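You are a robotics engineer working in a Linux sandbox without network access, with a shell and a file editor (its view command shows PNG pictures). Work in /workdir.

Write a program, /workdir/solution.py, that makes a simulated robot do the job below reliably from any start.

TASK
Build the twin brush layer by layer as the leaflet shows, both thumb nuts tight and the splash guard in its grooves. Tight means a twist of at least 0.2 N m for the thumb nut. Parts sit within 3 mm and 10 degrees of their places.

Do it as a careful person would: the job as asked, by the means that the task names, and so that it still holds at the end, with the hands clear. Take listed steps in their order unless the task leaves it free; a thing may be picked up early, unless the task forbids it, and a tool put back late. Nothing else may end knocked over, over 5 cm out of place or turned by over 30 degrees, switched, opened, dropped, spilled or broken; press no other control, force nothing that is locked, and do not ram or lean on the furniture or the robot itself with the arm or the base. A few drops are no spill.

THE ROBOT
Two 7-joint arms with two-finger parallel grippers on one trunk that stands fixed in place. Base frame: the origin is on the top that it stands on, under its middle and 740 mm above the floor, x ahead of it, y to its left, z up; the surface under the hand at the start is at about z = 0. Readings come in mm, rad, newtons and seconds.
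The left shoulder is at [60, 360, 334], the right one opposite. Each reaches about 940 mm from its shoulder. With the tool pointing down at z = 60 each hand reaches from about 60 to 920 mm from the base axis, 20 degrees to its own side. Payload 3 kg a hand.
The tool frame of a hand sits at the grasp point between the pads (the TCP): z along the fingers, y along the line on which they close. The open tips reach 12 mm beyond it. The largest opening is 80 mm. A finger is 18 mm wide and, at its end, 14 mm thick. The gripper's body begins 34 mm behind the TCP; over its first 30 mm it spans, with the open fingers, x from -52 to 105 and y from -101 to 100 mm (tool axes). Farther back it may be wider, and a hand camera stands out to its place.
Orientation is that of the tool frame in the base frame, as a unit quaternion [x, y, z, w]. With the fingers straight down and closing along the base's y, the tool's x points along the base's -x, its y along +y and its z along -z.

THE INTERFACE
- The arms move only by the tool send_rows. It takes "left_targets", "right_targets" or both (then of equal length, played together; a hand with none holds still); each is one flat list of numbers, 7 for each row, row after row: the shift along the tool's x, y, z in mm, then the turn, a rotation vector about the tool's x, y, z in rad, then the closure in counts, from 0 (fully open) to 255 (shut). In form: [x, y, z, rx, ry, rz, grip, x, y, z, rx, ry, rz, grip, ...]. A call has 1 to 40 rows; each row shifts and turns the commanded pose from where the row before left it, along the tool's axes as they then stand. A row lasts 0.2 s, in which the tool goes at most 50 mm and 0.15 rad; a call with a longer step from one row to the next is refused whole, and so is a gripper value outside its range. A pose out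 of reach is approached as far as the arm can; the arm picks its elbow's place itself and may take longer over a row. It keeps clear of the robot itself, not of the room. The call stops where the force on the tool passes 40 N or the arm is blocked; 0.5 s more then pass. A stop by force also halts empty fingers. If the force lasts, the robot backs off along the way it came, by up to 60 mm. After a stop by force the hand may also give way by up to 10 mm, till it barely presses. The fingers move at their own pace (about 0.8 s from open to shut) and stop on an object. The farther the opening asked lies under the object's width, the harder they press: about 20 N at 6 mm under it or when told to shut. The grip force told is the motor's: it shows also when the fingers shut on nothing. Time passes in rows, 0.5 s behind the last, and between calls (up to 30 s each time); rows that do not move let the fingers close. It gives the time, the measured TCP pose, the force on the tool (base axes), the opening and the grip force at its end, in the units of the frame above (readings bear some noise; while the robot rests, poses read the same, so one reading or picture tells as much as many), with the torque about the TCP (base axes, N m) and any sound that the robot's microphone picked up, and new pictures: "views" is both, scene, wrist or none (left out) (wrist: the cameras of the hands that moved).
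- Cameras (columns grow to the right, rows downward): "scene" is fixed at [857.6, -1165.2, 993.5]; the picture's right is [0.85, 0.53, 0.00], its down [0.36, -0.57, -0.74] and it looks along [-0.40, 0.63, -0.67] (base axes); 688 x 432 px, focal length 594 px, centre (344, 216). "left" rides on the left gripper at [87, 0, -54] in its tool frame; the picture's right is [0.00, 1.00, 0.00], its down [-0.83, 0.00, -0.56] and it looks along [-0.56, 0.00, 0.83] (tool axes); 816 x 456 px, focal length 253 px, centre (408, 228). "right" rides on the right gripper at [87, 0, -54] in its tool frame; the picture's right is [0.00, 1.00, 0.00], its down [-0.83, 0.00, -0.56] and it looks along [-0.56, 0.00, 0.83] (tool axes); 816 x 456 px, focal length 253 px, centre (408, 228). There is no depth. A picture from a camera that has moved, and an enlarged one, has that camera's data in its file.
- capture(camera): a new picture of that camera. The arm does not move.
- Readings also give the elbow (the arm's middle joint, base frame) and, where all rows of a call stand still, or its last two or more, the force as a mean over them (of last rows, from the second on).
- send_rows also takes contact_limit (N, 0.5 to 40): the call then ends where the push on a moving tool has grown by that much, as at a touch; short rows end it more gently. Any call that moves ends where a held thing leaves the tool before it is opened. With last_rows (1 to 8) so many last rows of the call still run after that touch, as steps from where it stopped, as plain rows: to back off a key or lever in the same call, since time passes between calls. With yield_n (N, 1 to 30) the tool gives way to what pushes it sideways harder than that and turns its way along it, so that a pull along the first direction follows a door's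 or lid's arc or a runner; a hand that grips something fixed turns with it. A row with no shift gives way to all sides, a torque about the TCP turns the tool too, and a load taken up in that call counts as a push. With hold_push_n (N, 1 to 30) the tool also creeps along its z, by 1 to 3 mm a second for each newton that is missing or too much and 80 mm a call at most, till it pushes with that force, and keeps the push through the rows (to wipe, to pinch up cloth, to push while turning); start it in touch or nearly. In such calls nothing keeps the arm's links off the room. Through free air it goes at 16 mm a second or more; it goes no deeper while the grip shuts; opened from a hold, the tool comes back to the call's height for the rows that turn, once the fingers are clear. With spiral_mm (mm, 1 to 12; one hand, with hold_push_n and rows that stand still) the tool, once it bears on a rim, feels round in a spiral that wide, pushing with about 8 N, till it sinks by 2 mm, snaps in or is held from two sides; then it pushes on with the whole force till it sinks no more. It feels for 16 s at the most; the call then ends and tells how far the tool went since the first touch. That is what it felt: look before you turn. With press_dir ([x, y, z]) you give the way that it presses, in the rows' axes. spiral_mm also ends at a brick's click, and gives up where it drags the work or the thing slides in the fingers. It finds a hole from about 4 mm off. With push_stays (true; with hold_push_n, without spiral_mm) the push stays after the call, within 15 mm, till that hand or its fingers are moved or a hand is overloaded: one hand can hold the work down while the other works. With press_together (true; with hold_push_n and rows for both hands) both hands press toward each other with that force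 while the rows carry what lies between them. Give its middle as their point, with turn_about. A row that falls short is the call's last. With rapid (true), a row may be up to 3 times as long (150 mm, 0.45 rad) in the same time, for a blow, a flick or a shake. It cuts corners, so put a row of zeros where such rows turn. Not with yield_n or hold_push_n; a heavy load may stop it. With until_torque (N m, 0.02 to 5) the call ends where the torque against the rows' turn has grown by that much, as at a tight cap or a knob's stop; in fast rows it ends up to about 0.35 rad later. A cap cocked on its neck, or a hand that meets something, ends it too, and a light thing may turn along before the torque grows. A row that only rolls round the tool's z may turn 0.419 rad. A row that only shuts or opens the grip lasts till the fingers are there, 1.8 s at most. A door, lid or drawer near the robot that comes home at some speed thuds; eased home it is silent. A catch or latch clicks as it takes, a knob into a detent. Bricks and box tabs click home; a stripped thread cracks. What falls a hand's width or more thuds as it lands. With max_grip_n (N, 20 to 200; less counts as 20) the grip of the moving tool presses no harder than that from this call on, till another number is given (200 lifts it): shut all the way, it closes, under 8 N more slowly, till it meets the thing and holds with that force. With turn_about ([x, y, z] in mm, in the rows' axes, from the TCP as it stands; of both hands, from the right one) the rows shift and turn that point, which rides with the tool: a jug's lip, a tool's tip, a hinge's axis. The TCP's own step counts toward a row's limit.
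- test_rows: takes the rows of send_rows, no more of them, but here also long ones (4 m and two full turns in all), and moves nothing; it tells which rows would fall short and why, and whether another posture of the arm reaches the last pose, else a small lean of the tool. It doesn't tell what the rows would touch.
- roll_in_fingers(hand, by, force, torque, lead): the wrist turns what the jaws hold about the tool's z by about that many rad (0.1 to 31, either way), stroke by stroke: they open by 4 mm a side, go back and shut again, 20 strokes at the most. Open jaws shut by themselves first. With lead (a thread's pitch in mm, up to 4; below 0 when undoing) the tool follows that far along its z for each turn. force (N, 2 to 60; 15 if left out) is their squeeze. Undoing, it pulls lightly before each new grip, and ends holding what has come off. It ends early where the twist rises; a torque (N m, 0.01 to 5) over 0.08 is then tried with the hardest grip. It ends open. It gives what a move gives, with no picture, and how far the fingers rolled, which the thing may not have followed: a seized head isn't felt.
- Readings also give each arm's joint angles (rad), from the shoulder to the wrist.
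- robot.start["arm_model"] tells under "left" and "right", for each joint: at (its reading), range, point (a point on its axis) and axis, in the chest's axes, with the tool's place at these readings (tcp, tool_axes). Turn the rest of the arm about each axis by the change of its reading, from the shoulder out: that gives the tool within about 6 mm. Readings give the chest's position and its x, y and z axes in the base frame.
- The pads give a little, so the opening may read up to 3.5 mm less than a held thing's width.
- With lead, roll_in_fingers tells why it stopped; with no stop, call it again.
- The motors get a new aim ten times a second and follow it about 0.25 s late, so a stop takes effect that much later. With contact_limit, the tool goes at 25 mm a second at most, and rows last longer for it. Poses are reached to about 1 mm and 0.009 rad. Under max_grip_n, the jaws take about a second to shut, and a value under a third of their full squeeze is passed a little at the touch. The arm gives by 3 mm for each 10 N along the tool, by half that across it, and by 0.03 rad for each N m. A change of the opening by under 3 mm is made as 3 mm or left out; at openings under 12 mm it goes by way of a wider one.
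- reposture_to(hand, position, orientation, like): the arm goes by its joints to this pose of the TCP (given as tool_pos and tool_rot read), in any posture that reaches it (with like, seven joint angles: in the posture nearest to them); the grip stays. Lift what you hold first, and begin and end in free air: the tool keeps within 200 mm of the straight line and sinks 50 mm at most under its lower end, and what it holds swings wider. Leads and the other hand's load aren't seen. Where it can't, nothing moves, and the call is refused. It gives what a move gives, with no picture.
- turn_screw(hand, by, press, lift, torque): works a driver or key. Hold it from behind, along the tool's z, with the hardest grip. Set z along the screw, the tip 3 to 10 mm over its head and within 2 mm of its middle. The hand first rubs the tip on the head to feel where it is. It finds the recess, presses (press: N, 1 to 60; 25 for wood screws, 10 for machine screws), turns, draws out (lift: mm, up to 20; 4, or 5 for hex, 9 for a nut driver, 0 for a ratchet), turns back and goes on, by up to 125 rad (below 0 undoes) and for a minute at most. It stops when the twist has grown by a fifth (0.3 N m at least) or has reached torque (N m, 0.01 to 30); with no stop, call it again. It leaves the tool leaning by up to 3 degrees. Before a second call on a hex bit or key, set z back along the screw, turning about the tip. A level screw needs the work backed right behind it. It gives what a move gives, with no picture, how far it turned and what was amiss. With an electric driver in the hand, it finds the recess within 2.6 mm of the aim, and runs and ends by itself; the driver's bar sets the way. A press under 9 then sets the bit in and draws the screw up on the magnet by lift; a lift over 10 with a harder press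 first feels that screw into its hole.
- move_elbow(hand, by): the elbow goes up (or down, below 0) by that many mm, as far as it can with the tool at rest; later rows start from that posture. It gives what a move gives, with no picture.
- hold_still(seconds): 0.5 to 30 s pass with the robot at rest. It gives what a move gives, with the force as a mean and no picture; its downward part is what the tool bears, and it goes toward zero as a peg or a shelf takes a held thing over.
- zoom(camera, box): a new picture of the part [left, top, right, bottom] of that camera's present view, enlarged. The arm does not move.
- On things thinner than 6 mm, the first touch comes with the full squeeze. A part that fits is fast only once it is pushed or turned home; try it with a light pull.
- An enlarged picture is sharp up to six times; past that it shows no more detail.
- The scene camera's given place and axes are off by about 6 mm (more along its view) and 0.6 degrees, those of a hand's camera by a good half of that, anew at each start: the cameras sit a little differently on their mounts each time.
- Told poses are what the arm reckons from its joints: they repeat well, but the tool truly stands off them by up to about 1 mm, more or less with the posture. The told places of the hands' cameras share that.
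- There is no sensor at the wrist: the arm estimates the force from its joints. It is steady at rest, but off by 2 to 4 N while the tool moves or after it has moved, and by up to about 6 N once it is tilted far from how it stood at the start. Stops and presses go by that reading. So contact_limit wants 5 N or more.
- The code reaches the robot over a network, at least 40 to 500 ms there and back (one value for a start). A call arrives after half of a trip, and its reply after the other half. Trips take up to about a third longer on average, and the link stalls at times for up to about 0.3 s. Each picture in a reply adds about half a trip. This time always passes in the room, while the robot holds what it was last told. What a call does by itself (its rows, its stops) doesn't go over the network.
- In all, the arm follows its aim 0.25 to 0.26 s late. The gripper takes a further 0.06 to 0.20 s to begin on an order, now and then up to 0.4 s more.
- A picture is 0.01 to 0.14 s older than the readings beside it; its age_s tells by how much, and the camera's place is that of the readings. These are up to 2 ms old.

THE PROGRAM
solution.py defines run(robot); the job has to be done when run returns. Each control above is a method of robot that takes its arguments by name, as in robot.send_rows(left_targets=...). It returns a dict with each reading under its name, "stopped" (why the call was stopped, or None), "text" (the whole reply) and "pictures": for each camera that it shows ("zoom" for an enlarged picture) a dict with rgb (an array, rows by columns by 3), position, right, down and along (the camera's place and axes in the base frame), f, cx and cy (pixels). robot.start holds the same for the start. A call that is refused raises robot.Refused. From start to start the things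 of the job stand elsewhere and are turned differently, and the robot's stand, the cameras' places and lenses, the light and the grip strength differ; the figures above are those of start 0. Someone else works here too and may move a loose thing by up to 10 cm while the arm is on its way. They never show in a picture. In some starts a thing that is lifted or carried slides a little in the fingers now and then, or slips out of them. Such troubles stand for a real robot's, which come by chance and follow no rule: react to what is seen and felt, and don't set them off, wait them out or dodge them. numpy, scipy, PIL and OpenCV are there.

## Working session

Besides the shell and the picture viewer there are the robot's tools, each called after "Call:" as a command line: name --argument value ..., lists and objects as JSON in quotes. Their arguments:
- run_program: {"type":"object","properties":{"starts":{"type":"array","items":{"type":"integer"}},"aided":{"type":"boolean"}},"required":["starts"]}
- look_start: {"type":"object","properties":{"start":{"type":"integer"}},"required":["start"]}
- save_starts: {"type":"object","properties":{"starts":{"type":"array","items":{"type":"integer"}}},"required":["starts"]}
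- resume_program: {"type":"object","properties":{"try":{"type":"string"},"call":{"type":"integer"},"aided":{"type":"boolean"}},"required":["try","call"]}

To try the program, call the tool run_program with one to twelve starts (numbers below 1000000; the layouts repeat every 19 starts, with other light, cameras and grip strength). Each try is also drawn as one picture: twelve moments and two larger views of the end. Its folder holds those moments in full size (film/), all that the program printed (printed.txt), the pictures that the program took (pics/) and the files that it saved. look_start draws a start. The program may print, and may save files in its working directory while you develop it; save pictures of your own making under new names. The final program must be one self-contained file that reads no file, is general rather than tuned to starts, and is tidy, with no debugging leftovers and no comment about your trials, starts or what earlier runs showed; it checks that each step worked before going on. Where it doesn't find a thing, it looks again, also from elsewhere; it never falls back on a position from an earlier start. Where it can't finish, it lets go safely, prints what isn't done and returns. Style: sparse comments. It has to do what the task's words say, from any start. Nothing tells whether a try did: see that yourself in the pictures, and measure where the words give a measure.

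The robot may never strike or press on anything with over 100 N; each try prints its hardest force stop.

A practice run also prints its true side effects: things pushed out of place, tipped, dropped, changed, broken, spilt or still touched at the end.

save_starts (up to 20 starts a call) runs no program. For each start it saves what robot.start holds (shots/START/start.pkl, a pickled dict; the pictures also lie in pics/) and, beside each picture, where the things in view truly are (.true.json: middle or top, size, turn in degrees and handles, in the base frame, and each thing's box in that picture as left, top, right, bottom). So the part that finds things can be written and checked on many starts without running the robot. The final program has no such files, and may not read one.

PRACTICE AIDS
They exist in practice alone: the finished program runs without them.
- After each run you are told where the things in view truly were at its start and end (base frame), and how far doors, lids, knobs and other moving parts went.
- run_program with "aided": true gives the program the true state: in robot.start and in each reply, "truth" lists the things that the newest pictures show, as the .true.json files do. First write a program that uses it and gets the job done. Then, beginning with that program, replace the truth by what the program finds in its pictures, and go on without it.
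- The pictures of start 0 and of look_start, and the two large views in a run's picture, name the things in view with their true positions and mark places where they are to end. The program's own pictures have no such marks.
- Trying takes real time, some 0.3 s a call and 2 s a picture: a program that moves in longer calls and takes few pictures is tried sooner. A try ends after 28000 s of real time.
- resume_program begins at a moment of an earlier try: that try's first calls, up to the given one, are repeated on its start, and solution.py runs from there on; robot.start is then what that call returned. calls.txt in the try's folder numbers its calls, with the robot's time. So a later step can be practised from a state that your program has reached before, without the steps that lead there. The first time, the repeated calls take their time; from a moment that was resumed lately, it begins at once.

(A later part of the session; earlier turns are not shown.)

```bash
cd /workdir; cat src/d_fit.py src/e_see.py src/f_models.py
```

```text
# ---------------------------------------------------------------- fitting outlines to pictures
# A model is a function of the eye's place (in the thing's axes) that gives rows [point, tangent] of its visible edges.

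def line(a, b, step=2.0):
    a, b = np.array(a, float), np.array(b, float)
    count = max(2, int(round(np.linalg.norm(b - a) / step)))
    k = 0.08 + 0.84 * (np.arange(count)[:, None] + 0.5) / count
    return np.c_[a + k * (b - a), np.tile(unit(b - a), (count, 1))]


def polygon(corners, step=2.0):
    return np.vstack([line(a, b, step) for a, b in zip(corners, np.roll(corners, -1, 0))])


def rectangle(x0, x1, y0, y1, z, step=3.0):
    return polygon(np.array([(x0, y0, z), (x1, y0, z), (x1, y1, z), (x0, y1, z)]), step)


def circle(radius, z, count=48, x=0.0):
    p = ring_points(1.0, 0.0, count)
    return np.c_[p * radius + (x, 0, z), np.cross(UP, p)]


def block(half, eye, step):
    """The edges of a box that the eye sees."""
    rows = []
    for axis in range(3):
        for signs in itertools.product((-1, 1), repeat=2):
            middle, reach = np.insert(signs, axis, 0) * half, np.eye(3)[axis] * half
            if np.any(np.sign(middle) * eye > half):
                rows.append(line(middle - reach, middle + reach, min(step, half[axis] / 2)))
    return np.vstack(rows)


def facing(rim, eye):
    """Those rows of a level, anticlockwise rim whose outer wall faces the eye."""
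    return np.sum(np.cross(rim[:, 3:], UP) * (eye - rim[:, :3]), 1) > 0


def flanks(radius, bottom, top, eye, x=0.0, step=2.0):
    """The two outlines of an upright cylinder."""
    towards = eye - (x, 0, 0)
    spread = np.arccos(min(1.0, radius / max(np.hypot(*towards[:2]), 1e-6)))
    if spread < 0.5:
        return np.zeros((0, 6))
    feet = [np.array([x + radius * np.cos(a), radius * np.sin(a), 0]) for a in heading(towards) + np.array([spread, -spread])]
    return np.vstack([line(p + bottom * UP, p + top * UP, step) for p in feet])


def beside_pole(edges, eye, x, radius, bottom, top):
    """Those rows that an upright pole at (x, 0) does not hide."""
    ray = eye - edges[:, :3]
    offset = (x, 0) - edges[:, :2]
    k = np.sum(offset * ray[:, :2], 1) / np.maximum(np.sum(ray[:, :2] ** 2, 1), 1e-6)
    k = np.clip(k, np.maximum((bottom - edges[:, 2]) / ray[:, 2], 0), np.maximum((top - edges[:, 2]) / ray[:, 2], 0))
    return (np.linalg.norm(k[:, None] * ray[:, :2] - offset, axis=1) > radius) | (edges[:, 2] > top)


def trace(view, edges, T):
    """Pixels and picture normals of edges placed by T."""
    points = apply(T, edges[:, :3])
    px = view.project(points)
    along = unit(view.project(points + 0.3 * edges[:, 3:] @ T[:3, :3].T) - px)
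    return px, np.c_[-along[:, 1], along[:, 0]]


def visible(view, model, T):
    edges = model(apply(inverse(T), view.eye))
    return edges[view.shows(apply(T, edges[:, :3]))]


def pixels_per_mm(view, T):
    return view.f / max(float(view.depth(T[:3, 3])), 20.0)


def toned(view):
    if not hasattr(view, 'toned'):
        view.toned = cv2.GaussianBlur(np.sqrt(view.rgb.astype(np.float32) + 4), (0, 0), 1.0)
    return view.toned


def edge_maps(view, shrink, bins=12):
    """For each direction, how clearly an edge with that normal lies at or near each pixel."""
    small = cv2.resize(toned(view), None, fx=1 / shrink, fy=1 / shrink, interpolation=cv2.INTER_AREA)
    gx, gy = (cv2.Sobel(small, cv2.CV_32F, *d, scale=1 / 8) for d in ((1, 0), (0, 1)))
    xx, xy, yy = (np.sum(a * b, 2) for a, b in ((gx, gx), (gx, gy), (gy, gy)))
    size = np.sqrt(xx + yy)
    clear = size / (size + 0.35) * (size > 0.75 * cv2.dilate(size, np.ones((3, 3), np.uint8)))
    angle = 0.5 * np.arctan2(2 * xy, xx - yy)
    maps = [clear * np.abs(np.cos(angle - k * np.pi / bins)) ** 12 for k in range(bins)]
    maps = [cv2.GaussianBlur(cv2.dilate(m, np.ones((2, 2), np.uint8)), (0, 0), 0.9) for m in maps]
    return np.stack(maps)


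def search(views, model, guesses, shifts, keep, grain=0.7):
    """The best few of the guessed poses, each tried at all the shifts."""
    scores = np.zeros((len(guesses), len(shifts)))
    for view in views:
        shrink = max(1.0, grain * pixels_per_mm(view, guesses[0]))
        maps = np.pad(edge_maps(view, shrink), ((0, 0), (1, 1), (1, 1)))
        bins, height, width = maps.shape
        for score, T in zip(scores, guesses):
            edges = model(apply(inverse(T), view.eye))
            edges = edges[np.linspace(0, len(edges) - 1, min(len(edges), 140)).astype(int)]
            direction = np.round(heading(trace(view, edges, T)[1].T) * bins / np.pi).astype(int) % bins
            px = (view.project(apply(T, edges[:, :3]) + shifts[:, None]) + 0.5) / shrink + 1.25
            x, y = np.clip(px, 0, (width - 1, height - 1)).astype(int).transpose(2, 0, 1)
            score += maps[direction, y, x].mean(1)
    return [shifted(guesses[k], shifts[scores[k].argmax()]) for k in np.argsort(-scores.max(1))[:keep]]


def match(view, edges, T, reach):
    """For each edge row the nearest strong picture edge within reach (px): place, normal, weight."""
    px, normal = trace(view, edges, T)
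    steps = np.arange(-np.ceil(reach) - 2, np.ceil(reach) + 3)
    profile = 0
    for side in (-2, 0, 2):
        at = (px + side * normal[:, ::-1] * (1, -1))[:, None] + steps[:, None] * normal[:, None]
        profile = profile + cv2.remap(toned(view), at.astype(np.float32), None, cv2.INTER_LINEAR,
                                      borderMode=cv2.BORDER_REPLICATE) / 3
    slope = np.linalg.norm(profile[:, 2:] - profile[:, :-2], axis=2) / 2
    before, here, after = slope[:, :-2], slope[:, 1:-1], slope[:, 2:]
    worth = (here >= before) * (here > after) * here / (here + 0.5) * np.exp(-0.5 * (steps[2:-2] / (0.8 * reach)) ** 2)
    at = (np.arange(len(px)), worth.argmax(1))
    bend = np.minimum(before[at] - 2 * here[at] + after[at], -1e-6)
    offset = steps[2:-2][at[1]] + np.clip(0.5 * (before[at] - after[at]) / bend, -0.5, 0.5)
    weight = (worth[at] > 0) * here[at] ** 2 / (here[at] ** 2 + 0.2 ** 2)
    return px + offset[:, None] * normal, normal, weight


def support(view, model, T):
    """The share of the model's edges that the picture bears out."""
    edges = visible(view, model, T)
    if len(edges) < 12:
        return 0.0
    tolerance = max(1.0, 0.15 * pixels_per_mm(view, T))
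    target, normal, weight = match(view, edges, T, 2 * tolerance)
    miss = np.sum((trace(view, edges, T)[0] - target) * normal, 1)
    whole = len(model(apply(inverse(T), view.eye)))
    return float(np.sum(weight * np.exp(-0.5 * (miss / tolerance) ** 2)) / max(len(edges), 0.7 * whole))


def refine(views, model, T, reaches=(1.6, 1.0, 0.6, 0.4, 0.3), free=(0, 1, 2, 3, 4, 5)):
    """Pulls the model onto the picture edges; reaches in mm, free among its own shifts and turns."""
    free = list(free)
    for reach in reaches:
        rows, misses = [], []
        for view in views:
            edges = visible(view, model, T)
            if len(edges) < 12:
                continue
            pixels = max(2.0, reach * pixels_per_mm(view, T))
            target, normal, weight = match(view, edges, T, pixels)
            miss = np.sum((target - trace(view, edges, T)[0]) * normal, 1)
            weight = np.sqrt(weight / (1 + (miss / (0.35 * pixels)) ** 2))
            q = (apply(T, edges[:, :3]) - view.eye) @ view.camera[:3, :3]
            pull = np.c_[normal, -np.sum(normal * q[:, :2], 1) / q[:, 2]] * view.f / q[:, 2:]
            pull = pull @ view.camera[:3, :3].T @ T[:3, :3]
            rows.append(np.c_[pull, np.cross(edges[:, :3], pull)][:, free] * weight[:, None])
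            misses.append(miss * weight)
        if not rows:
            break
        J, miss = np.vstack(rows), np.concatenate(misses)
        change = np.zeros(6)
        change[free] = np.linalg.solve(J.T @ J + np.diag(np.repeat([0.1, 40.0], 3)[free]), J.T @ miss)
        T = T @ pose(change[:3], change[3:])
    return T


def best_fit(views, model, guesses, shifts, keep=3, grain=0.7, free=(0, 1, 2, 3, 4, 5)):
    """The pose that the pictures bear out best, and how well."""
    reaches = (2.5 * grain, 1.6 * grain, 1.0, 0.6, 0.4, 0.3)
    fits = [refine(views, model, T, reaches, free) for T in search(views, model, guesses, shifts, keep, grain)]
    return max(((T, np.mean([support(view, model, T) for view in views])) for T in fits), key=lambda fit: fit[1])


# ---------------------------------------------------------------- spotting things by colour

class Plan:
    """A picture redrawn as seen from straight above, on a lattice of points."""

    def __init__(self, view, points):
        self.step = gap(points[0, 0], points[0, 1])
        self.seen = view.shows(points, 0)
        self.steep = self.seen & (unit(points - view.eye)[..., 2] < -0.55)
        rgb = cv2.remap(np.float32(view.rgb), np.float32(view.project(points)), None, cv2.INTER_LINEAR,
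                        borderMode=cv2.BORDER_REPLICATE)
        self.r, self.g, self.b = np.log(rgb + 6).transpose(2, 0, 1)

    def offsets(self, radius):
        count = int(radius / self.step)
        return np.mgrid[-count:count + 1, -count:count + 1] * self.step

    def mean(self, values, mask):
        kernel = np.float32(mask) / np.sum(mask)
        return cv2.filter2D(np.float32(values * self.seen), -1, kernel, borderType=cv2.BORDER_CONSTANT)

    def around(self, values, inner, outer):
        r = np.hypot(*self.offsets(outer))
        return self.mean(values, (r >= inner) & (r <= outer))

    def excess(self, values, width):
        """By how much each patch that is narrower than width stands out from its surroundings."""
        return cv2.morphologyEx(values, cv2.MORPH_TOPHAT, np.uint8(np.hypot(*self.offsets(width / 2)) <= width / 2))

    def likeness(self, kind):
        r, g, b, around = self.r, self.g, self.b, self.around
        yellow = ramp(self.excess(np.maximum(g - b, 0.2), 34), 0.15, 0.45) * ramp(r - g, 0.75, 0.55)
        if kind == 'base':
            return around(ramp(np.minimum(g - r, 3 * (g - b) + 0.4), 0.1, 0.6), 0, 50)
        if kind in ('blue ring', 'yellow ring'):
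            colour = yellow if kind == 'yellow ring' else ramp(b - r, 0.35, 0.8)
            return around(colour, 16, 26) - around(colour, 36, 44) - 0.6 * around(colour, 0, 11)
        if kind == 'thumb nut':
            return around(yellow, 5, 11) - 2 * around(yellow, 22, 32)
        if kind == 'bridge bar':
            return 2.3 * around(ramp(r - g - np.maximum(g - b, 0), 0.2, 0.5), 0, 42)
        if kind == 'spacer':
            white = ramp(self.excess(b, 30), 0.1, 0.45) * ramp(np.abs(b - r), 0.8, 0.5)
            return around(white, 9, 16) - around(white, 22, 28) - 0.3 * around(white, 0, 5)
        ridge, (y, x) = ramp(self.excess(b, 12), 0.03, 0.25), self.offsets(64)
        strips = [(np.abs(x * np.sin(a) - y * np.cos(a)) < 1.8) & (np.hypot(x, y) < 64) for a in np.radians(np.arange(0, 180, 4))]
        return np.max([self.mean(ridge, strip) for strip in strips], 0) - around(ridge, 0, 64)


def lattice(across, along, z, step):
    u, v = np.meshgrid(np.arange(*across, step), np.arange(*along, step))
    return np.dstack([u, v, np.full(u.shape, float(z))])


def peaks(points, score, least, apart):
    """The places where the score is highest, best first."""
    score, found = score.copy(), []
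    while score.max() > least:
        found.append(points[np.unravel_index(score.argmax(), score.shape)])
        score[np.linalg.norm(points - found[-1], axis=2) < apart] = -np.inf
    return found


# ---------------------------------------------------------------- the things' outlines

def base_model(eye, built=PLATE_Z):
    """The base with its shafts and posts, the shafts being covered up to the height `built`."""
    plate = rectangle(-73.0, 73.0, -45.0, 60.2, 24.2, 7.0)
    rows = [plate[~facing(plate, eye)]]
    for side in (-1, 1):
        x = side * SHAFT_X
        corners = ring_points(7.04, SHOULDER_Z, 12)[1::2] + (x, 0, 0)
        flats = np.vstack([line(a, b, 2.0) for a, b in zip(corners, np.roll(corners, -1, 0))])
        front = facing(flats, eye)
        if built < SHOULDER_Z - 10:
            turning = front[::len(flats) // 6] != np.roll(front[::len(flats) // 6], 1)
            rows += [flats[front]] + [line(c, c + (built + 5 - SHOULDER_Z) * UP, 5.0) for c in corners[turning]]
        if built < TIP_Z - 10:
            rows += [flanks(4.06, max(built + 2, 128), TIP_Z - 3, eye, x), circle(3.06, TIP_Z, 20, x)]
        for outline in ([(57, 43), (72, 43), (72, 57.2), (57, 57.2)], [(57, 46.35), (66.25, 46.35), (66.25, 54.35), (57, 54.35)]):
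            rows += [line((side * a[0], a[1], POST_Z), (side * b[0], b[1], POST_Z), 2.2) for a, b in zip(outline, outline[1:])]
    rows = np.vstack(rows)
    for side in (-1, 1) if built > PLATE_Z else ():
        rows = rows[beside_pole(rows, eye, side * SHAFT_X, 30.0, PLATE_Z, min(built, SHOULDER_Z + 6))]
    return rows


def hex_hole():
    return np.vstack([polygon(ring_points(8.9, 7.0, 6), 1.7), polygon(ring_points(7.4, 5.5, 6), 1.5)])


def ring_model(eye):
    near = facing(circle(14.7, 7), eye)
    return np.vstack([hex_hole(), circle(14.85, 6.7)[~near], circle(14.6, 6.8)[near]])


def spacer_model(eye):
    foot = circle(17.5, -6.6)
    return np.vstack([hex_hole(), circle(17.4, 6.75), foot[facing(foot, eye)], flanks(17.5, -5, 5, eye)])


def nut_model(eye):
    near = facing(circle(13.1, 0), eye)
    rims = [circle(13.1, z)[near] for z in (8.15, -1.9)]
    return np.vstack([circle(12.0, 9.05), circle(4.32, 9.0, 32), *rims, flanks(13.1, -1, 6, eye, step=1.5)])


def bar_model(eye):
    holes = [circle(5.0, 4.5, 24, side * SHAFT_X) for side in (-1, 1)]
    return np.vstack([block(BAR_HALF - 0.08, eye, 5.0), *holes])


def guard_model(eye):
    edges = block(GUARD_HALF - 0.2, eye, 5.0)
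    return edges[(edges[:, 2] > -45) | (np.abs(edges[:, 0]) > 45)]
```

```bash
cd /workdir; cat src/g_kinds.py src/h_room.py
```

```text
# ---------------------------------------------------------------- kinds of things

@dataclass(frozen=True)
class Kind:
    name: str
    count: int
    model: object
    half: tuple
    turns: int           # in how many turns about its axis it fits; 0 for any
    grip_z: float        # height of the grasp point over its middle
    most_lean: float     # of the hand against its axis, if it is to be fitted from that grasp
    least_colour: float

    @property
    def round(self):
        return self.turns != 2

    @property
    def width(self):
        return 2 * self.half[1]

    def corners(self, margin=0.0):
        x, y, z = self.half
        return grid((-x - margin, x + margin), (-y - margin, y + margin), (-z, z), step=1000)

    def skin(self):
        x, y, z = self.half
        return column(x, -z, z) if self.round else grid((-x, x), (-y, y), (-z, z), step=6.0)


BLUE = Kind('blue ring', 4, ring_model, (29.0, 29.0, 7.0), 6, 7.0, 0.45, 0.35)
YELLOW = Kind('yellow ring', 3, ring_model, (29.0, 29.0, 7.0), 6, 7.0, 0.45, 0.35)
SPACER = Kind('spacer', 7, spacer_model, (17.5, 17.5, 7.0), 6, 7.0, 0.45, 0.38)
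BAR = Kind('bridge bar', 1, bar_model, tuple(BAR_HALF), 2, 9.5, 0.3, 0.25)
NUT = Kind('thumb nut', 2, nut_model, (13.0, 13.0, 9.0), 0, 8.0, 0.0, 0.4)
GUARD = Kind('splash guard', 1, guard_model, tuple(GUARD_HALF), 2, 48.0, 0.3, 0.45)


@dataclass(eq=False)
class Thing:
    kind: Kind
    pose: np.ndarray

    @property
    def place(self):
        return self.pose[:3, 3]


# The leaflet: what goes on the left and on the right shaft, from the bottom up, and all parts on their seats in order.
LAYERS = [(BLUE, SPACER), (SPACER, YELLOW)] * 3 + [(BLUE, SPACER)]
STACK_Z = PLATE_Z + LAYER * len(LAYERS)
PARTS = [Thing(kind, level((side * SHAFT_X, 0, PLATE_Z + LAYER * (k + 0.5)), np.pi / 2))
         for k, layer in enumerate(LAYERS) for side, kind in zip((-1, 1), layer)]
PARTS += [Thing(BAR, level((0, 0, STACK_Z + BAR_HALF[2])))]
PARTS += [Thing(NUT, level((side * SHAFT_X, 0, STACK_Z + 2 * BAR_HALF[2] + NUT.half[2]))) for side in (-1, 1)]
PARTS += [Thing(GUARD, level((0, GROOVE_Y, PLATE_Z + GUARD_HALF[2])))]


def identify(views, kind, middle, within):
    """Fits a thing that lies near this place in any turn, flat or leaning."""
    if kind.round:
        tilts = [(0, 0, 0), *ring_points(0.35, 0, 6)]
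        yaws, grain = np.radians((0, 15, 30, 45)) if kind.turns else [0], 0.7
    else:
        tilts, yaws, grain = [(0, 0, 0)], np.radians(np.arange(0, 180, 3)), 1.6
    guesses = [pose(middle, tilt) @ level((0, 0, 0), yaw) for tilt in tilts for yaw in yaws]
    return best_fit(views, kind.model, guesses, grid((-within, within), (-within, within), (0, 0), step=1.2 * grain), 4, grain)


def spot_things(views, bench):
    """The loose things that these pictures show, of each kind the most distinct first."""
    local = lattice((-520, 540), (-340, 200), 0, 2.0)
    floor = apply(bench.base, local)
    floor[..., 2] = bench.ground(floor)
    tops = floor + 13 * UP
    plans = [Plan(view, tops) for view in views]
    free = (np.abs(local[..., 0]) > 80) | (np.abs(local[..., 1] - 8) > 60)
    things = []
    for kind in (BLUE, YELLOW, BAR, NUT, SPACER):
        score = np.max([plan.likeness(kind.name) * plan.steep for plan in plans], 0) * free
        for thing in things:
            score[np.linalg.norm(tops - thing.place, axis=2) < thing.kind.half[1] + 0.6 * kind.half[1]] = 0
        missing = kind.count - sum(part.kind is kind for part in bench.fitted)
        spots = peaks(tops, score, kind.least_colour, 1.7 * kind.half[0])
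        for top in sorted(spots, key=partial(bench.failures_at, kind))[:missing]:
            things.append(Thing(kind, pose(top + (kind.half[2] - 13 + 7 * (kind is BAR)) * UP)))
            if kind is BAR:
                things[-1].pose = fit_from_afar(views, BAR, things[-1].place)[0]
    ridges = apply(bench.base, local) + (BOARD_Z + 2 * GUARD_HALF[2]) * UP
    score = np.max([plan.likeness(GUARD.name) * plan.seen for plan in (Plan(view, ridges) for view in views)], 0) * free
    fits = [fit_from_afar(views, GUARD, top - GUARD_HALF[2] * UP) for top in peaks(ridges, score, GUARD.least_colour, 70)[:10]]
    T, quality = max(fits, key=lambda fit: fit[1], default=(None, 0))
    log('guard fits', sorted([round(float(f[1]), 2) for f in fits])[-3:])  # dev
    return things + [Thing(GUARD, T)] * int(quality > 0.52)


def fit_from_afar(views, kind, middle):
    nearest = sorted((view for view in views if view.shows(middle, 20)), key=lambda view: gap(view.eye, middle))[:2]
    if len(nearest) < 2:
        return pose(middle), 0.0
    guesses = [level(middle, yaw) for yaw in np.radians(np.arange(0, 180, 3))]
    return best_fit(nearest, kind.model, guesses, grid((-20, 20), (-20, 20), (0, 0), step=2.0), 3, 2.0, (0, 1, 5))


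# ---------------------------------------------------------------- keeping clear

class Hand:
    """Boxes round the hand in the tool's axes, mirrored in y, each with the room that it needs."""

    def __init__(self, opening, between=0.0, sweep=0.0, load=None):
        self.opening, inner, outer = opening, between / 2, opening / 2
        rows = [(-9, inner, -8, 9, outer + 14, 12, 2.5), (-10, inner, -20, 10, outer + 21, -8, 3),
                (-11, inner, -34, 11, outer + 28, -20, 3), (-24, 0, -112, 24, 93, -34, 4), (-17, 93, -112, 17, 102, -34, 4),
                (-53, 0, -112, -24, 19, -46, 4), (24, 0, -112, 80, 14, -70, 4), (73, 0, -112, 113, 24, -50, 4),
                (-46, 0, -160, 46, 46, -100, 5), (-30, 0, -160, 30, 92, -112, 5), (-60, 0, -280, 60, 60, -160, 8)]
        rows, self.load = np.array(rows, float), load
        self.low, self.high, self.need = rows[:, :3] - sweep * UP, rows[:, 3:6], rows[:, 6]
        self.corners = np.array([[(x, side * high[1], high[2]) for x in (low[0], high[0]) for side in (-1, 1)]
                                 for low, high in zip(self.low, self.high)])
        self.soles = grid((-9, 9), (inner, outer + 14), (12, 12), step=9)
        self.soles = np.vstack([self.soles, self.soles * (1, -1, 1)])

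    def gaps(self, T, points):
        """Each box's distance from the nearest of the points."""
        q = (points - T[:3, 3]) @ T[:3, :3]
        q[:, 1] = np.abs(q[:, 1])
        q = q[np.all((q > self.low.min(0) - 40) & (q < self.high.max(0) + 40), 1)]
        beyond = np.maximum(np.maximum(self.low[:, None] - q, q - self.high[:, None]), 0)
        return np.sqrt(np.min(np.sum(beyond ** 2, 2), 1, initial=1600.0))

    def room(self, T, points):
        """The smallest gap as a multiple of what is needed there."""
        body = apply(T, self.corners[3:])[..., 2].min() - BOARD_Z
        return min(np.min(self.gaps(T, points) / self.need), body / 6)

    def leeway(self, T, points):
        """The smallest gap in mm to tall things and to the height that loose parts reach."""
        gaps = [self.gaps(T, points).min(), apply(T, self.corners)[..., 2].min() - 35]
        if self.load:
            carried = T @ self.load.pose
            beyond = np.maximum(np.abs(apply(inverse(carried), points)) - self.load.kind.half, 0)
            gaps += [np.linalg.norm(beyond, axis=1).min(), apply(carried, self.load.kind.corners())[:, 2].min() - 35]
        return min(gaps)


@dataclass
class Bench:
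    """What is known of the work place; the poses of fitted parts are in the axes of the kit."""
    base: np.ndarray
    loose: list
    fitted: list
    failures: list

    def failures_at(self, kind, place):
        return sum(thing.kind is kind and gap(thing.place, place) < 15 for thing in self.failures)

    @property
    def built(self):
        return max([PLATE_Z] + [part.pose[2, 3] + part.kind.half[2] for part in self.fitted if part.kind is not GUARD])

    def ground(self, points, margin=0.0):
        x, y, _ = np.moveaxis(apply(inverse(self.base), points), -1, 0)
        inside = [(low - margin < value) & (value < high + margin) for value, (low, high) in ((x, BOARD_X), (y, BOARD_Y))]
        return BOARD_Z * (inside[0] & inside[1])

    def obstacles(self, but=None):
        own = [grid((-84, 84), (-56, 71), (PLATE_Z, PLATE_Z), step=7)]
        for side in (-1, 1):
            own += [column(7, PLATE_Z, SHOULDER_Z) + (side * SHAFT_X, 0, 0), column(4, SHOULDER_Z, TIP_Z) + (side * SHAFT_X, 0, 0),
                    grid((57, 72), (43, 57), (PLATE_Z, POST_Z), step=7) * (side, 1, 1),
                    grid((16, 24), (-120, -80), (16, 16), step=8) * (side, 1, 1)]
        leaflet = grid((-245, 240), (BOARD_Y[1] + 15,) * 2, (0, 275), step=14)
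        leaflet[:, 1] += 0.6 * leaflet[:, 2]
        own += [leaflet, grid((-600, 600), (360, 360), (0, 250), step=25), grid((-600, 600), (360, 560), (250, 250), step=25)]
        own += [apply(part.pose, part.kind.skin()) for part in self.fitted]
        points = [apply(self.base, np.vstack(own)), column(50, 0, 115, 10), column(28, 115, 330, 12)]
        for thing in self.loose:
            if thing is not but:
                points.append(apply(thing.pose, thing.kind.skin()))
                if thing.kind is GUARD:
                    points.append(apply(thing.pose, grid((-41, 41), (-12, 12), (-30, -30), step=6)))
        return np.vstack(points)


def backed(T, by):
    return T @ pose((0, 0, -by))


def wrist_leeway(arm, T, points):
    wrist = arm.wrist(T)
    return min(np.linalg.norm(points - wrist, axis=1).min(), wrist[2] - 35) - 62


def routes(arm, goal, hand, points, hub):
    """Ways to the goal that keep clear of things, shortest first: straight out, across, straight in."""
    height = TRAVEL_Z + (hand.load.kind.half[2] * 2 if hand.load else 0)
    points = points[points[:, 2] > 35]

    def leeway(T):
        return min(hand.leeway(T, points), wrist_leeway(arm, T, points))

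    def clear(way, growth):
        ends = [(end, leeway(end) - 1) for end in (way[0], way[-1])]
        return all(arm.suits(T) and leeway(T) >= min(25, *(room + growth * apart(T, end) for end, room in ends))
                   for T in arm.path(way[1:], 20, 0.15, way[0]))

    def exits(T):
        rise = height - T[2, 3]
        ends = [raised_to(T, height)] + [backed(T, rise / -T[2, 2])] * int(T[2, 2] > -0.98) if rise > 5 else []
        return [[]] + [[end] for end in ends if clear([T, end], 0.0)]

    ways = itertools.product(exits(arm.aim), ([], [raised_to(hub, height)]), exits(goal))
    ways = [(out + via + back + [goal], (out or [arm.aim]) + via + (back or [goal])) for out, via, back in ways]
    for way, across in sorted(ways, key=lambda ways: sum(map(apart, [arm.aim] + ways[0], ways[0]))):
        if apart(across[0], across[-1]) < 25 or clear(across, 0.1):
            yield way


@dataclass
class Grasp:
    pose: np.ndarray
    hand: Hand
    final: bool          # whether the thing can be measured and fitted as it is then held
    worth: float


def grasps(arm, thing, bench):
    """Ways to grip the thing across its width with room round the hand, best first."""
    kind, normal = thing.kind, thing.pose[:3, 2]
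    points = bench.obstacles(but=thing)
    points = points[np.linalg.norm(points - thing.place, axis=1) < 450]
    frame = pose(thing.place, swing(UP, normal)) if kind.round else thing.pose
    yaws = np.arange(0, 2 * np.pi, np.pi / 16 if kind.round else np.pi)
    found = []
    for aside in (0, -7, 7, -14, 14, -20, 20) if kind is BAR else (0,):
        hand = Hand(kind.width + 12 + 2 * abs(aside), kind.width - 6, STAND_OFF)
        for yaw, lean in itertools.product(yaws, np.radians((0, 8, 16, 25, 35, 45, 55, -8, -16, -24, -35))):
            height = kind.grip_z + 12 * np.cos(lean) + 9 * abs(np.sin(lean)) - 12
            T = frame @ hand_pose((0, aside, height), yaw) @ pose(rotvec=(0, lean, 0))
            soles = apply(T, hand.soles)
            lift = max(0.0, np.max(bench.ground(soles, 3.0) + 1.8 - soles[:, 2])) / normal[2]
            T = shifted(T, lift * normal)
            if lift > 5 or T[2, 2] > -0.55 or not (arm.suits(T) and arm.suits(backed(T, STAND_OFF))):
                continue
            room = hand.room(T, points)
            final = 0 <= lean <= kind.most_lean
            if room >= 1 and wrist_leeway(arm, T, points) > 10 and (final or kind is not GUARD):
                awkward = 2 * abs(lean) + 2 * lean ** 2 + 0.8 * (not final) + 0.2 * lift + 0.05 * abs(aside)
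                strain = arm.strain(T) + arm.strain(backed(T, STAND_OFF)) + 0.25 * arm.turn_to(T)
                found.append(Grasp(T, hand, final, 2.5 * np.log(min(room, 3.0)) - awkward - strain))
    return sorted(found, key=lambda grasp: -grasp.worth)


def blockers(arm, thing, bench):
    """The fewest loose things that have to go before this one can be gripped."""
    others = [other for other in bench.loose if other is not thing and other.kind is not GUARD]
    skins = [apply(other.pose, other.kind.skin()) for other in others]
    cleared = replace(bench, loose=[other for other in bench.loose if other.kind is GUARD])
    groups = [[other for other, skin in zip(others, skins) if grasp.hand.room(grasp.pose, skin) < 1.3]
              for grasp in grasps(arm, thing, cleared)[:20]]
    return min(filter(None, groups), key=len, default=[])


def free_spots(bench, kind, fetcher):
    """Places where a thing can lie flat and be taken again with an upright hand, best first."""
    points, margin = bench.obstacles(), kind.half[0] + 8
    spots = apply(bench.base, grid(BOARD_X, BOARD_Y, (BOARD_Z, BOARD_Z), step=12))
    spots = spots[bench.ground(spots, -margin) > 0]
    room, headroom = (cKDTree(some[:, :2]).query(spots[:, :2])[0] for some in (points, points[points[:, 2] > 45]))
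    reach = np.linalg.norm(spots[:, :2] - fetcher.shoulder[:2], axis=1)
    ease = ramp(reach, 290, 380) * ramp(reach, 760, 640)
    score = 2 * ramp(room - margin, 0, 45) + ramp(headroom, 60, 200) + 2 * ease
    return peaks(spots[None], np.where((room > margin) & (ease > 0), score, 0)[None], 0, 40)
```

```bash
cd /workdir; cat src/i_job.py
```

```text
# ---------------------------------------------------------------- the job

class Job:
    # Where the hand looks over the board from: x, y, z and the camera's side, in the axes of the kit.
    LOOKOUTS = ([(330, -40, 330, 180), (60, -60, 330, 180), (-60, -20, 330, 0), (-280, 150, 330, 0)],
                [(-330, 20, 300, 270), (-120, 130, 330, 270), (120, 60, 330, 270), (330, -120, 330, 270), (90, -160, 380, 330)])

    def __init__(self, robot):
        shared = {'readings': robot.start}
        self.robot, self.bench = robot, Bench(None, [], [], [])
        self.right, self.left = Arm(robot, 'right', shared), Arm(robot, 'left', shared)
        self.arm = self.right
        self.held = None  # its pose is in the tool's axes
        self.taken_from = None

    # ------------------------------------------------------------ getting about

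    def over(self, x, y, z, yaw):
        return self.bench.base @ hand_pose((x, y, z), np.radians(yaw))

    @property
    def hub(self):
        place = apply(self.bench.base, (0, 0, TRAVEL_Z))
        return hand_pose(place, heading(place - self.arm.shoulder) + np.pi + self.arm.easy_roll)

    def route(self, goal, *then):
        """A clear way to the goal that the arm can follow and go on from, or None."""
        hand = Hand(self.arm.opening if self.held else self.arm.width, load=self.held)
        ways = itertools.islice(routes(self.arm, goal, hand, self.bench.obstacles(), self.hub), 3)
        return next((way for way in ways if self.arm.reaches(*way, *then)), None)

    def follow(self, *goals, **options):
        arrived = self.arm.move(*goals, **options)
        if not arrived: log('NOT ARRIVED', [g[:3, 3].round().tolist() for g in goals], self.arm.pose[:3, 3], self.arm.shared['readings']['text'][:300])  # dev
        self.check_hold()
        if not arrived:
            raise Trouble(f'the {self.arm.name} arm did not get where it was sent')

    def travel(self, goal):
        way = self.route(goal)
        if way is None:
            raise Trouble(f'the {self.arm.name} arm found no clear way')
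        self.follow(*way)

    def check_hold(self):
        if self.held and self.arm.opening < max(self.held.kind.width - 5, 0.4 * self.held.kind.width):
            name, self.held = self.held.kind.name, None
            raise Trouble(f'the {name} left the fingers')

    def rise(self):
        """Takes the hand up from wherever it stands."""
        arm = self.arm
        if arm.aim[2, 3] < 60:
            arm.move(backed(arm.aim, STAND_OFF), step=20)
        arm.move(raised_to(arm.aim, max(arm.aim[2, 3], TRAVEL_Z)), step=20)
        self.check_hold()

    def park(self, arm):
        side = 1 if arm is self.left else -1
        arm.go(raised_to(arm.aim, max(arm.aim[2, 3], 400)))
        spot = (280, 260, 420) if arm is self.left else (200, -760, 400)
        arm.go(hand_pose(spot, heading(spot - arm.shoulder) + np.pi))

    # ------------------------------------------------------------ looking

    def base_view(self):
        corners = [grid((-85, 85), (-55, 70), (20, 20), step=200), grid((-35, 35), (-8, 8), (150, 150), step=200)]
        return self.arm.zoom(apply(self.bench.base, np.vstack(corners)))

    def find_base(self):
        points = lattice((100, 900), (-800, 400), PLATE_Z, 4.0)
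        for position, yaw in (((380, -330, 400), 200), ((330, -80, 400), 225), ((330, -560, 400), 160)):
            self.arm.go(hand_pose(position, np.radians(yaw)))
            plan = Plan(self.arm.look(), points)
            for spot in peaks(points, plan.likeness('base') * plan.steep, 0.15, 120)[:3]:
                view = self.arm.zoom(spot + grid((-110, 110), (-110, 110), (0, 100), step=300))
                guesses = [level(spot * (1, 1, 0), a) for a in np.radians(np.arange(0, 360, 3))]
                shifts = grid((-32, 32), (-32, 32), (0, 0), step=2.0)
                base, quality = best_fit([view], base_model, guesses, shifts, 6, 1.8, (0, 1, 2, 5))
                if quality > 0.5:
                    self.bench.base = raised_to(base, 0.0)
                    return
        raise Trouble('the base was not found')

    def calibrate(self):
        """Looks at the base from three sides and works out how the camera really sits on the hand."""
        arm, base = self.arm, self.bench.base
        anchors = np.array([(x, y, z) for x in (-45, 45) for y, z in ((0, TIP_Z), (0, 70), (GROOVE_Y, POST_Z))])
        guesses = [base @ level((0, 0, z), a) for a in (-0.03, 0, 0.03) for z in (-6, 0, 6)]
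        sights = []
        for roll in np.radians((110, 0, -110, -55, 55)) * np.sign(arm.easy_roll):
            arm.go(raised_to(self.hub, 215) @ level((0, 0, 0), -roll))
            view = self.base_view()
            T, quality = best_fit([view], partial(base_model, built=self.bench.built), guesses,
                                  grid((-12, 12), (-12, 12), (0, 0), step=1.0), 3, 0.9)
            if quality > 0.45:
                sights.append((view.camera, apply(inverse(view.camera) @ T, anchors)))
            if len(sights) == 3:
                break
        else:
            raise Trouble('the base could not be measured')

        def misses(x):
            rows = [x[:3] / (3, 3, 6), x[3:6] / 0.007]
            for camera, seen in sights:
                due = apply(inverse(camera @ pose(x[:3], x[3:6])) @ level((*x[6:8], 0), x[8]), anchors)
                rows.append((seen[:, :2] - due[:, :2] / due[:, 2:] * seen[:, 2:]).ravel() / 0.3)
            return np.concatenate(rows)

        x = least_squares(misses, np.r_[np.zeros(6), base[:2, 3], heading(base[:3, 0])], x_scale='jac').x
        arm.mount, self.bench.base = arm.mount @ pose(x[:3], x[3:6]), level((*x[6:8], 0), x[8])
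        log('calibrated', x[:3], np.degrees(x[3:6]), x[6:8], np.degrees(x[8]))  # dev

    def measure_base(self):
        """Takes the base's place anew from where the hand stands."""
        model = partial(base_model, built=self.bench.built)
        base, quality = best_fit([self.base_view()], model, [self.bench.base], grid((-4, 4), (-4, 4), (0, 0), step=0.8), 1, free=(0, 1, 5))
        log('base', quality, (inverse(self.bench.base) @ base)[:2, 3], np.degrees(heading(base[:3, 0])))  # dev
        if quality > 0.45:
            self.bench.base = base

    def survey(self, wanted):
        """Looks over the bench for the loose things, from more places if none of the wanted kind shows."""
        views = []
        for lookouts in self.LOOKOUTS:
            for lookout in lookouts:
                way = self.route(self.over(*lookout))
                if way:
                    self.follow(*way)
                    views.append(self.arm.look())
            keep('survey', views, base=self.bench.base, fitted=[(t.kind.name, t.pose) for t in self.bench.fitted])  # dev
            self.bench.loose = spot_things(views, self.bench)
            log('survey', [(t.kind.name[:3], *t.place.round().astype(int).tolist()) for t in self.bench.loose])  # dev
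            if any(thing.kind is wanted for thing in self.bench.loose):
                return
        raise Trouble(f'no {wanted.name} was found')

    def examine(self, thing, within):
        """Measures a loose thing from where the hand stands."""
        view = self.arm.zoom(apply(thing.pose, thing.kind.corners(within + 4)))
        T, quality = identify([view], thing.kind, thing.place, within)
        keep('examine', [view], kind=thing.kind.name, guess=thing.pose, T=T, quality=quality)  # dev
        log('examine', thing.kind.name, quality, T[:3, 3], np.degrees(tilt_of(T)))  # dev
        if quality < 0.5:
            raise Trouble(f'the {thing.kind.name} is no longer where it was seen')
        thing.pose = T

    def in_hand(self, kind, H):
        """Where a thing is between the fingers, in the tool's axes, and how well it was seen."""
        arm = self.arm
        view = arm.zoom(apply(arm.pose @ H, kind.corners(6)))
        tool = arm.pose
        T = refine([view], kind.model, tool @ H)
        quality = support(view, kind.model, T)
        if quality < 0.6:
            turns = [level((0, 0, 0), a) for a in ((0, -0.26, 0.26, 0.52) if kind.turns == 6 else (0,))]
            guesses = [tool @ pose(rotvec=(0, pitch, 0)) @ H @ turn for pitch in np.radians(np.arange(-24, 25, 6)) for turn in turns]
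            shifts = grid((-8, 8), (-3, 3), (-3, 9), step=1.0) @ tool[:3, :3].T
            T, quality = max((T, quality), best_fit([view], kind.model, guesses, shifts, 4), key=lambda fit: fit[1])
        keep('in_hand', [view], kind=kind.name, guess=tool @ H, T=T, quality=quality, tool=tool)  # dev
        seen = inverse(tool) @ T
        if not kind.turns:
            seen = pose(seen[:3, 3], swing(H[:3, 2], seen[:3, 2])) @ shifted(H, -H[:3, 3])
        log('in hand', kind.name, quality, seen[:3, 3], 'change', (seen - H)[:3, 3], np.degrees(rotvec_of(seen @ inverse(H))))  # dev
        return seen, quality

    def find_on_base(self, part, below, above):
        """Where a part is, in the axes of the kit, if it is on its seat or this far under or over it; else None."""
        kind, T = part.kind, self.bench.base @ part.pose
        corners = apply(T, kind.corners(5))
        view = self.arm.zoom(np.vstack([corners - below * UP, corners + above * UP]))
        guesses = [T @ level((0, 0, 0), yaw) for yaw in ((0, 0.26, -0.26, 0.52) if kind.turns == 6 else (0,))]
        shifts = grid((-1, 1), (-1, 1), (-below, above), step=0.7)
        found, quality = best_fit([view], kind.model, guesses, shifts, 2, free=(0, 1, 2, 5))
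        keep('on_base', [view], kind=kind.name, seat=T, T=found, quality=quality)  # dev
        log('on base', kind.name, quality, (found - T)[:3, 3])  # dev
        return inverse(self.bench.base) @ found if quality > 0.5 and gap(found[:3, 3], T[:3, 3]) < 3 else None

    def is_seated(self, part):
        """Looks whether the part sits in its place, if need be from several sides."""
        for roll in (None, -1.2, 1.2):
            if roll is not None:
                self.travel(self.hub @ level((0, 0, 0), roll))
            found = self.find_on_base(part, 8, 8)
            if found is not None and abs(found[2, 3] - part.pose[2, 3]) < 3:
                return True
        return False

    # ------------------------------------------------------------ taking and putting down

    def plan_grasp(self, thing):
        """The best grasp that the arm can reach and the way to its stand-off, or None."""
        for grasp in grasps(self.arm, thing, self.bench)[:25]:
            self.arm.width = grasp.hand.opening
            way = self.route(backed(grasp.pose, STAND_OFF), grasp.pose)
            if way:
                return grasp, way
        return None

    def take(self, thing, depth=2):
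        """Picks the thing up, first moving aside what is in the way; tells how it was gripped."""
        arm, kind = self.arm, thing.kind
        plan = self.plan_grasp(thing)
        if plan is None and depth:
            for other in blockers(arm, thing, self.bench):
                log('BLOCKER', other.kind.name, other.place)  # dev
                self.take(other, depth - 1)
                self.put_down()
            plan = self.plan_grasp(thing)
        for within in (16, 6, 6):
            if plan is not None:
                self.follow(*plan[1])
                self.examine(thing, within)
                plan = self.plan_grasp(thing)
            if plan is None:
                raise Trouble(f'the {kind.name} cannot be gripped where it lies')
            grasp, way = plan
            if arm.turn_to(grasp.pose) < 0.3 and len(way) == 1:
                break
        log('grasp', grasp.pose[:3, 3], 'roll', np.degrees(arm.roll(grasp.pose)), 'tilt', 180 - np.degrees(tilt_of(grasp.pose)), 'rel', np.degrees(lean_of(inverse(grasp.pose) @ thing.pose)), 'fold', arm.fold(grasp.pose), 'room', grasp.hand.room(grasp.pose, self.bench.obstacles(thing)))  # dev
        self.follow(*way, backed(grasp.pose, 38))
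        if not arm.move(grasp.pose, step=6, contact_limit=8):
            log('STOPPED', (inverse(grasp.pose) @ arm.pose)[:3, 3], arm.read('ft_force'), arm.shared['readings']['stopped'])  # dev
            arm.go(backed(arm.aim, STAND_OFF))
            raise Trouble(f'the fingers met something on their way to the {kind.name}')
        H = inverse(arm.pose) @ thing.pose
        arm.grip(max(kind.width - 12, 0))
        self.bench.loose.remove(thing)
        self.taken_from = thing.pose
        self.held = Thing(kind, shifted(H, (0, -H[1, 3], 0)))
        log('gripped', arm.opening, arm.read('finger_force'))  # dev
        self.check_hold()
        self.follow(shifted(arm.aim, 12 * UP), backed(shifted(arm.aim, 12 * UP), STAND_OFF - 12), step=20)
        return grasp

    def fetch(self, kind):
        """Ends with a thing of this kind in the hand, held so that it can be fitted."""
        def ease(thing):
            worth = max((grasp.worth for grasp in grasps(self.arm, thing, self.bench)), default=-20)
            return worth - 10 * self.bench.failures_at(kind, thing.place)

        if not any(thing.kind is kind for thing in self.bench.loose):
            self.survey(kind)
        thing = max((thing for thing in self.bench.loose if thing.kind is kind), key=ease)
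        try:
            final = self.take(thing).final
        except Trouble:
            self.bench.failures.append(thing)
            raise
        if not final:
            self.take(self.put_down())

    def release(self):
        kind, self.held = self.held.kind, None
        self.arm.grip(min(kind.width + 10, FULL_OPENING))

    def laid_on(self, spot, yaw):
        """The hand's pose when the held thing touches down on this spot, as flat as the hand's body allows."""
        H = self.held.pose
        T = hand_pose((0, 0, 0), yaw) @ pose(rotvec=(0, np.clip(lean_of(H), -0.35, 0.6), 0))
        lowest = apply(T @ H, self.held.kind.skin())[:, 2].min()
        return shifted(T, spot - (*(T @ H)[:2, 3], lowest))

    def plan_put_down(self):
        arm, kind = self.arm, self.held.kind
        hand, points = Hand(kind.width + 14, kind.width - 2, STAND_OFF), self.bench.obstacles()
        for spot in free_spots(self.bench, kind, self.right)[:20]:
            options = []
            for yaw in np.arange(0, 2 * np.pi, np.pi / 12):
                T = self.laid_on(spot, yaw)
                room = hand.room(T, points)
                if room > 1.5 and arm.suits(T) and arm.suits(shifted(T, 40 * UP)):
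                    options.append((min(room, 4) - 0.25 * arm.turn_to(T) - 2 * arm.strain(T), yaw, T))
            for _, yaw, T in sorted(options, key=lambda option: -option[0])[:2]:
                way = self.route(shifted(T, 40 * UP), T)
                if way:
                    return spot, yaw, way
        raise Trouble(f'there is no place to put the {kind.name} down')

    def put_down(self):
        """Lays the held thing on a free spot and gives it as it lies there."""
        arm, kind = self.arm, self.held.kind
        spot, yaw, way = self.plan_put_down()
        self.follow(*way)
        H, quality = self.in_hand(kind, self.held.pose)
        if quality > 0.6:
            self.held.pose = H
        goal = self.laid_on(spot, yaw)
        self.follow(shifted(goal, 20 * UP))
        arm.move(shifted(goal, -0.5 * UP), step=4, contact_limit=6)
        log('put down', spot, (arm.pose - goal)[:3, 3], arm.read('ft_force'))  # dev
        self.check_hold()
        lying = Thing(kind, level(spot + kind.half[2] * UP, heading((goal @ self.held.pose)[:3, 0])))
        self.release()
        self.bench.loose.append(lying)
        self.follow(backed(arm.aim, STAND_OFF))
        return lying

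    def put_back(self):
        """Stands the held guard in its holder again."""
        home = self.taken_from
        self.travel(shifted(home, 40 * UP) @ inverse(self.held.pose))
        self.lower(inverse(self.bench.base) @ home, home[2, 3] + np.array([32, 26, 0]), 8)
        self.release()
        self.rise()

    def make_room(self):
        """Moves those things aside that the finished stacks would keep the hand from."""
        now, later = replace(self.bench, loose=[]), replace(self.bench, loose=[], fitted=PARTS[:2 * len(LAYERS)])
        for thing in [thing for thing in self.bench.loose if gap(thing.place, now.base[:3, 3]) < 170]:
            if grasps(self.arm, thing, now) and not grasps(self.arm, thing, later):
                log('MAKE ROOM', thing.kind.name, thing.place)  # dev
                self.take(thing)
                self.put_down()

    # ------------------------------------------------------------ fitting

    def bring(self, seat, entry_z, highest):
        """Carries the held thing to the height entry_z over its seat; gives its pose for letting go, at most this high."""
        arm, kind, H = self.arm, self.held.kind, self.held.pose
        hand, points = Hand(kind.width + 10, kind.width - 2, 30), self.bench.obstacles()
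        options = []
        for yaw in np.arange(0, 2 * np.pi, 2 * np.pi / (kind.turns or 12)):
            for z in np.arange(seat[2, 3], highest + 0.1, 2.0):
                target = raised_to(seat, z) @ level((0, 0, 0), yaw)
                T = self.tool_for(target)
                if T[2, 3] > 105 and arm.suits(T) and hand.room(T, points) > 0.55:
                    room = hand.room(shifted(T, 10 * UP), points)
                    options.append((min(room, 3) - 0.1 * z - 0.25 * arm.turn_to(T) - arm.strain(T), target, T))
                    break
        for _, target, T in sorted(options, key=lambda option: -option[0]):
            way = self.route(self.tool_for(raised_to(target, entry_z)), T)
            if way:
                self.follow(*way)
                return target
        raise Trouble(f'the {kind.name} cannot be fitted as it is held')

    def tool_for(self, target):
        return self.bench.base @ target @ inverse(self.held.pose)

    def line_up(self, target):
        """Measures the held thing and brings it to the target, which is in the axes of the kit."""
        self.follow(self.tool_for(target), step=10)
        for _ in range(3):
            H, quality = self.in_hand(self.held.kind, self.held.pose)
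            if quality < 0.45:
                raise Trouble(f'the {self.held.kind.name} does not sit well in the fingers')
            before, self.held.pose = self.held.pose, H
            if apart(before, H) < 5:
                return
            self.follow(shifted(self.arm.aim, 10 * UP), shifted(self.tool_for(target), 10 * UP), self.tool_for(target), step=10)

    def lower(self, target, heights, limit):
        """Lowers the held thing over the target through these heights, till it meets something; tells its height."""
        self.arm.descend(self.tool_for(raised_to(target, 0.0)), heights, limit)
        self.check_hold()
        return (self.arm.pose @ self.held.pose)[2, 3]

    def stack(self, part):
        """Threads the held ring, spacer or bar onto the shafts and lets it slide home."""
        kind, seat_z = part.kind, part.pose[2, 3]
        entry_z, shoulder_z = TIP_Z + kind.half[2] + 12, SHOULDER_Z + kind.half[2]
        target = self.bring(part.pose, entry_z, max(seat_z, SHOULDER_Z + 1))
        heights = [z for z in (entry_z - 4, entry_z - 8, shoulder_z + 16, shoulder_z + 9, shoulder_z + 5) if z > target[2, 3] + 3]
        for attempt in range(4):
            self.line_up(raised_to(target, entry_z))
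            if attempt:
                self.measure_base()
            z = self.lower(target, heights + [target[2, 3]], 10 + 3 * attempt)
            if z < max(shoulder_z - 4, seat_z + 2):
                self.release()
                return
        raise Trouble(f'the {kind.name} does not go onto the shaft')

    def screw_on(self, part):
        """Sets the held nut on the thread and turns it down till it is tight."""
        arm, seat, on_tip = self.arm, part.pose, TIP_Z + NUT.half[2]
        target = self.bring(raised_to(seat, on_tip), on_tip + 14, on_tip)
        for _ in range(3):
            self.line_up(raised_to(target, on_tip + 14))
            if abs(self.held.pose[0, 3]) > 3 or abs(lean_of(self.held.pose)) > 0.07:
                raise Trouble('the thumb nut sits askew in the fingers')
            if self.lower(target, on_tip + np.array([10, 7, 4, 2, -6]), 5) < on_tip:
                break
            self.measure_base()
        else:
            raise Trouble('the thumb nut does not go onto the thread')
        self.held = None
        self.tighten(part)

    def tighten(self, part):
        arm, seat = self.arm, part.pose
        for _ in range(8):
            reply = self.robot.roll_in_fingers(hand=arm.name, by=31, force=15, torque=NUT_TORQUE, lead=THREAD_LEAD)
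            arm.note(reply)
            arm.width = arm.opening
            log('roll', arm.pose[:3, 3], arm.opening, arm.read('joint angles')[6], reply['stopped'], reply['strokes'], reply['fingers rolled'], '|', reply['text'].split('chest axes')[-1][60:500].replace('\n', ' / '))  # dev
            found = self.find_on_base(part, 3, 16)
            if found is None:
                raise Trouble('the thumb nut is not on its thread')
            if found[2, 3] < seat[2, 3] + 1.5 and reply['strokes'] < 20:
                return
            place = apply(self.bench.base, found[:3, 3]) + NUT.grip_z * UP
            arm.go(hand_pose(place, yaw_and_tilt(arm.aim)[0]))
        raise Trouble('the thumb nut does not get tight')

    def slot_in(self, part):
        """Lowers the held guard into the grooves of the two posts."""
        seat_z, on_posts = part.pose[2, 3], POST_Z + GUARD_HALF[2]
        target = self.bring(part.pose, on_posts + 14, seat_z + 6)
        for aside in (0, 0, -1, 1, -2, 2):
            self.line_up(raised_to(target, on_posts + 14))
            if self.lower(shifted(target, (aside, 0, 0)), [on_posts + 10, on_posts + 6, on_posts + 3, seat_z - 1.5], 8) < seat_z + 3:
                self.release()
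                return
        raise Trouble('the splash guard does not go into its grooves')

    # ------------------------------------------------------------ the whole

    def fit(self, part):
        self.fetch(part.kind)
        {NUT: self.screw_on, GUARD: self.slot_in}.get(part.kind, self.stack)(part)
        self.rise()
        if part.kind is NUT:
            self.arm.unwind()
        self.arm.raise_elbow()
        if not self.is_seated(part):
            raise Trouble(f'the {part.kind.name} is not on its seat')
        self.bench.fitted.append(part)
        self.measure_base()

    def let_go(self):
        """Ends with an empty, open hand well over the bench."""
        self.rise()
        if self.held:
            self.put_back() if self.held.kind is GUARD else self.put_down()
        self.arm.grip(FULL_OPENING)
        self.rise()

    def persist(self, step, wanted, tries=6):
        """Does a step; after any trouble it frees the hand and looks over the bench anew."""
        for attempt in range(tries):
            try:
                if attempt:
                    self.let_go()
                    self.arm.unwind()
                    self.survey(wanted)
                return step()
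            except (Trouble, self.robot.Refused) as trouble:
                print(f'Trouble: {trouble}.')
                log('TROUBLE', trouble, self.arm.shared['readings']['time'])  # dev
        raise Trouble(f'the {wanted.name} could not be dealt with')

    def build(self):
        self.park(self.left)
        self.right.go(raised_to(self.right.aim, 400))
        self.find_base()
        self.calibrate()
        self.survey(BAR)
        self.persist(self.make_room, BAR)
        for part in PARTS:
            log('STEP', part.kind.name, part.place, self.arm.shared['readings']['time'])  # dev
            self.persist(partial(self.fit, part), part.kind)

    def finish(self):
        try:
            self.let_go()
            self.arm.move(raised_to(self.arm.aim, 300))
        except (Trouble, self.robot.Refused) as trouble:
            print(f'Trouble: {trouble}.')
        left = [part.kind.name for part in PARTS[len(self.bench.fitted):]]
        print('Not fitted: ' + ', '.join(left) + '.' if left else 'The twin brush is built.')


def run(robot):
    job = Job(robot)
    try:
        job.build()
    except (Trouble, robot.Refused) as trouble:
        print(f'Giving up: {trouble}.')
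    finally:  # dev
        dump()  # dev
    job.finish()
```

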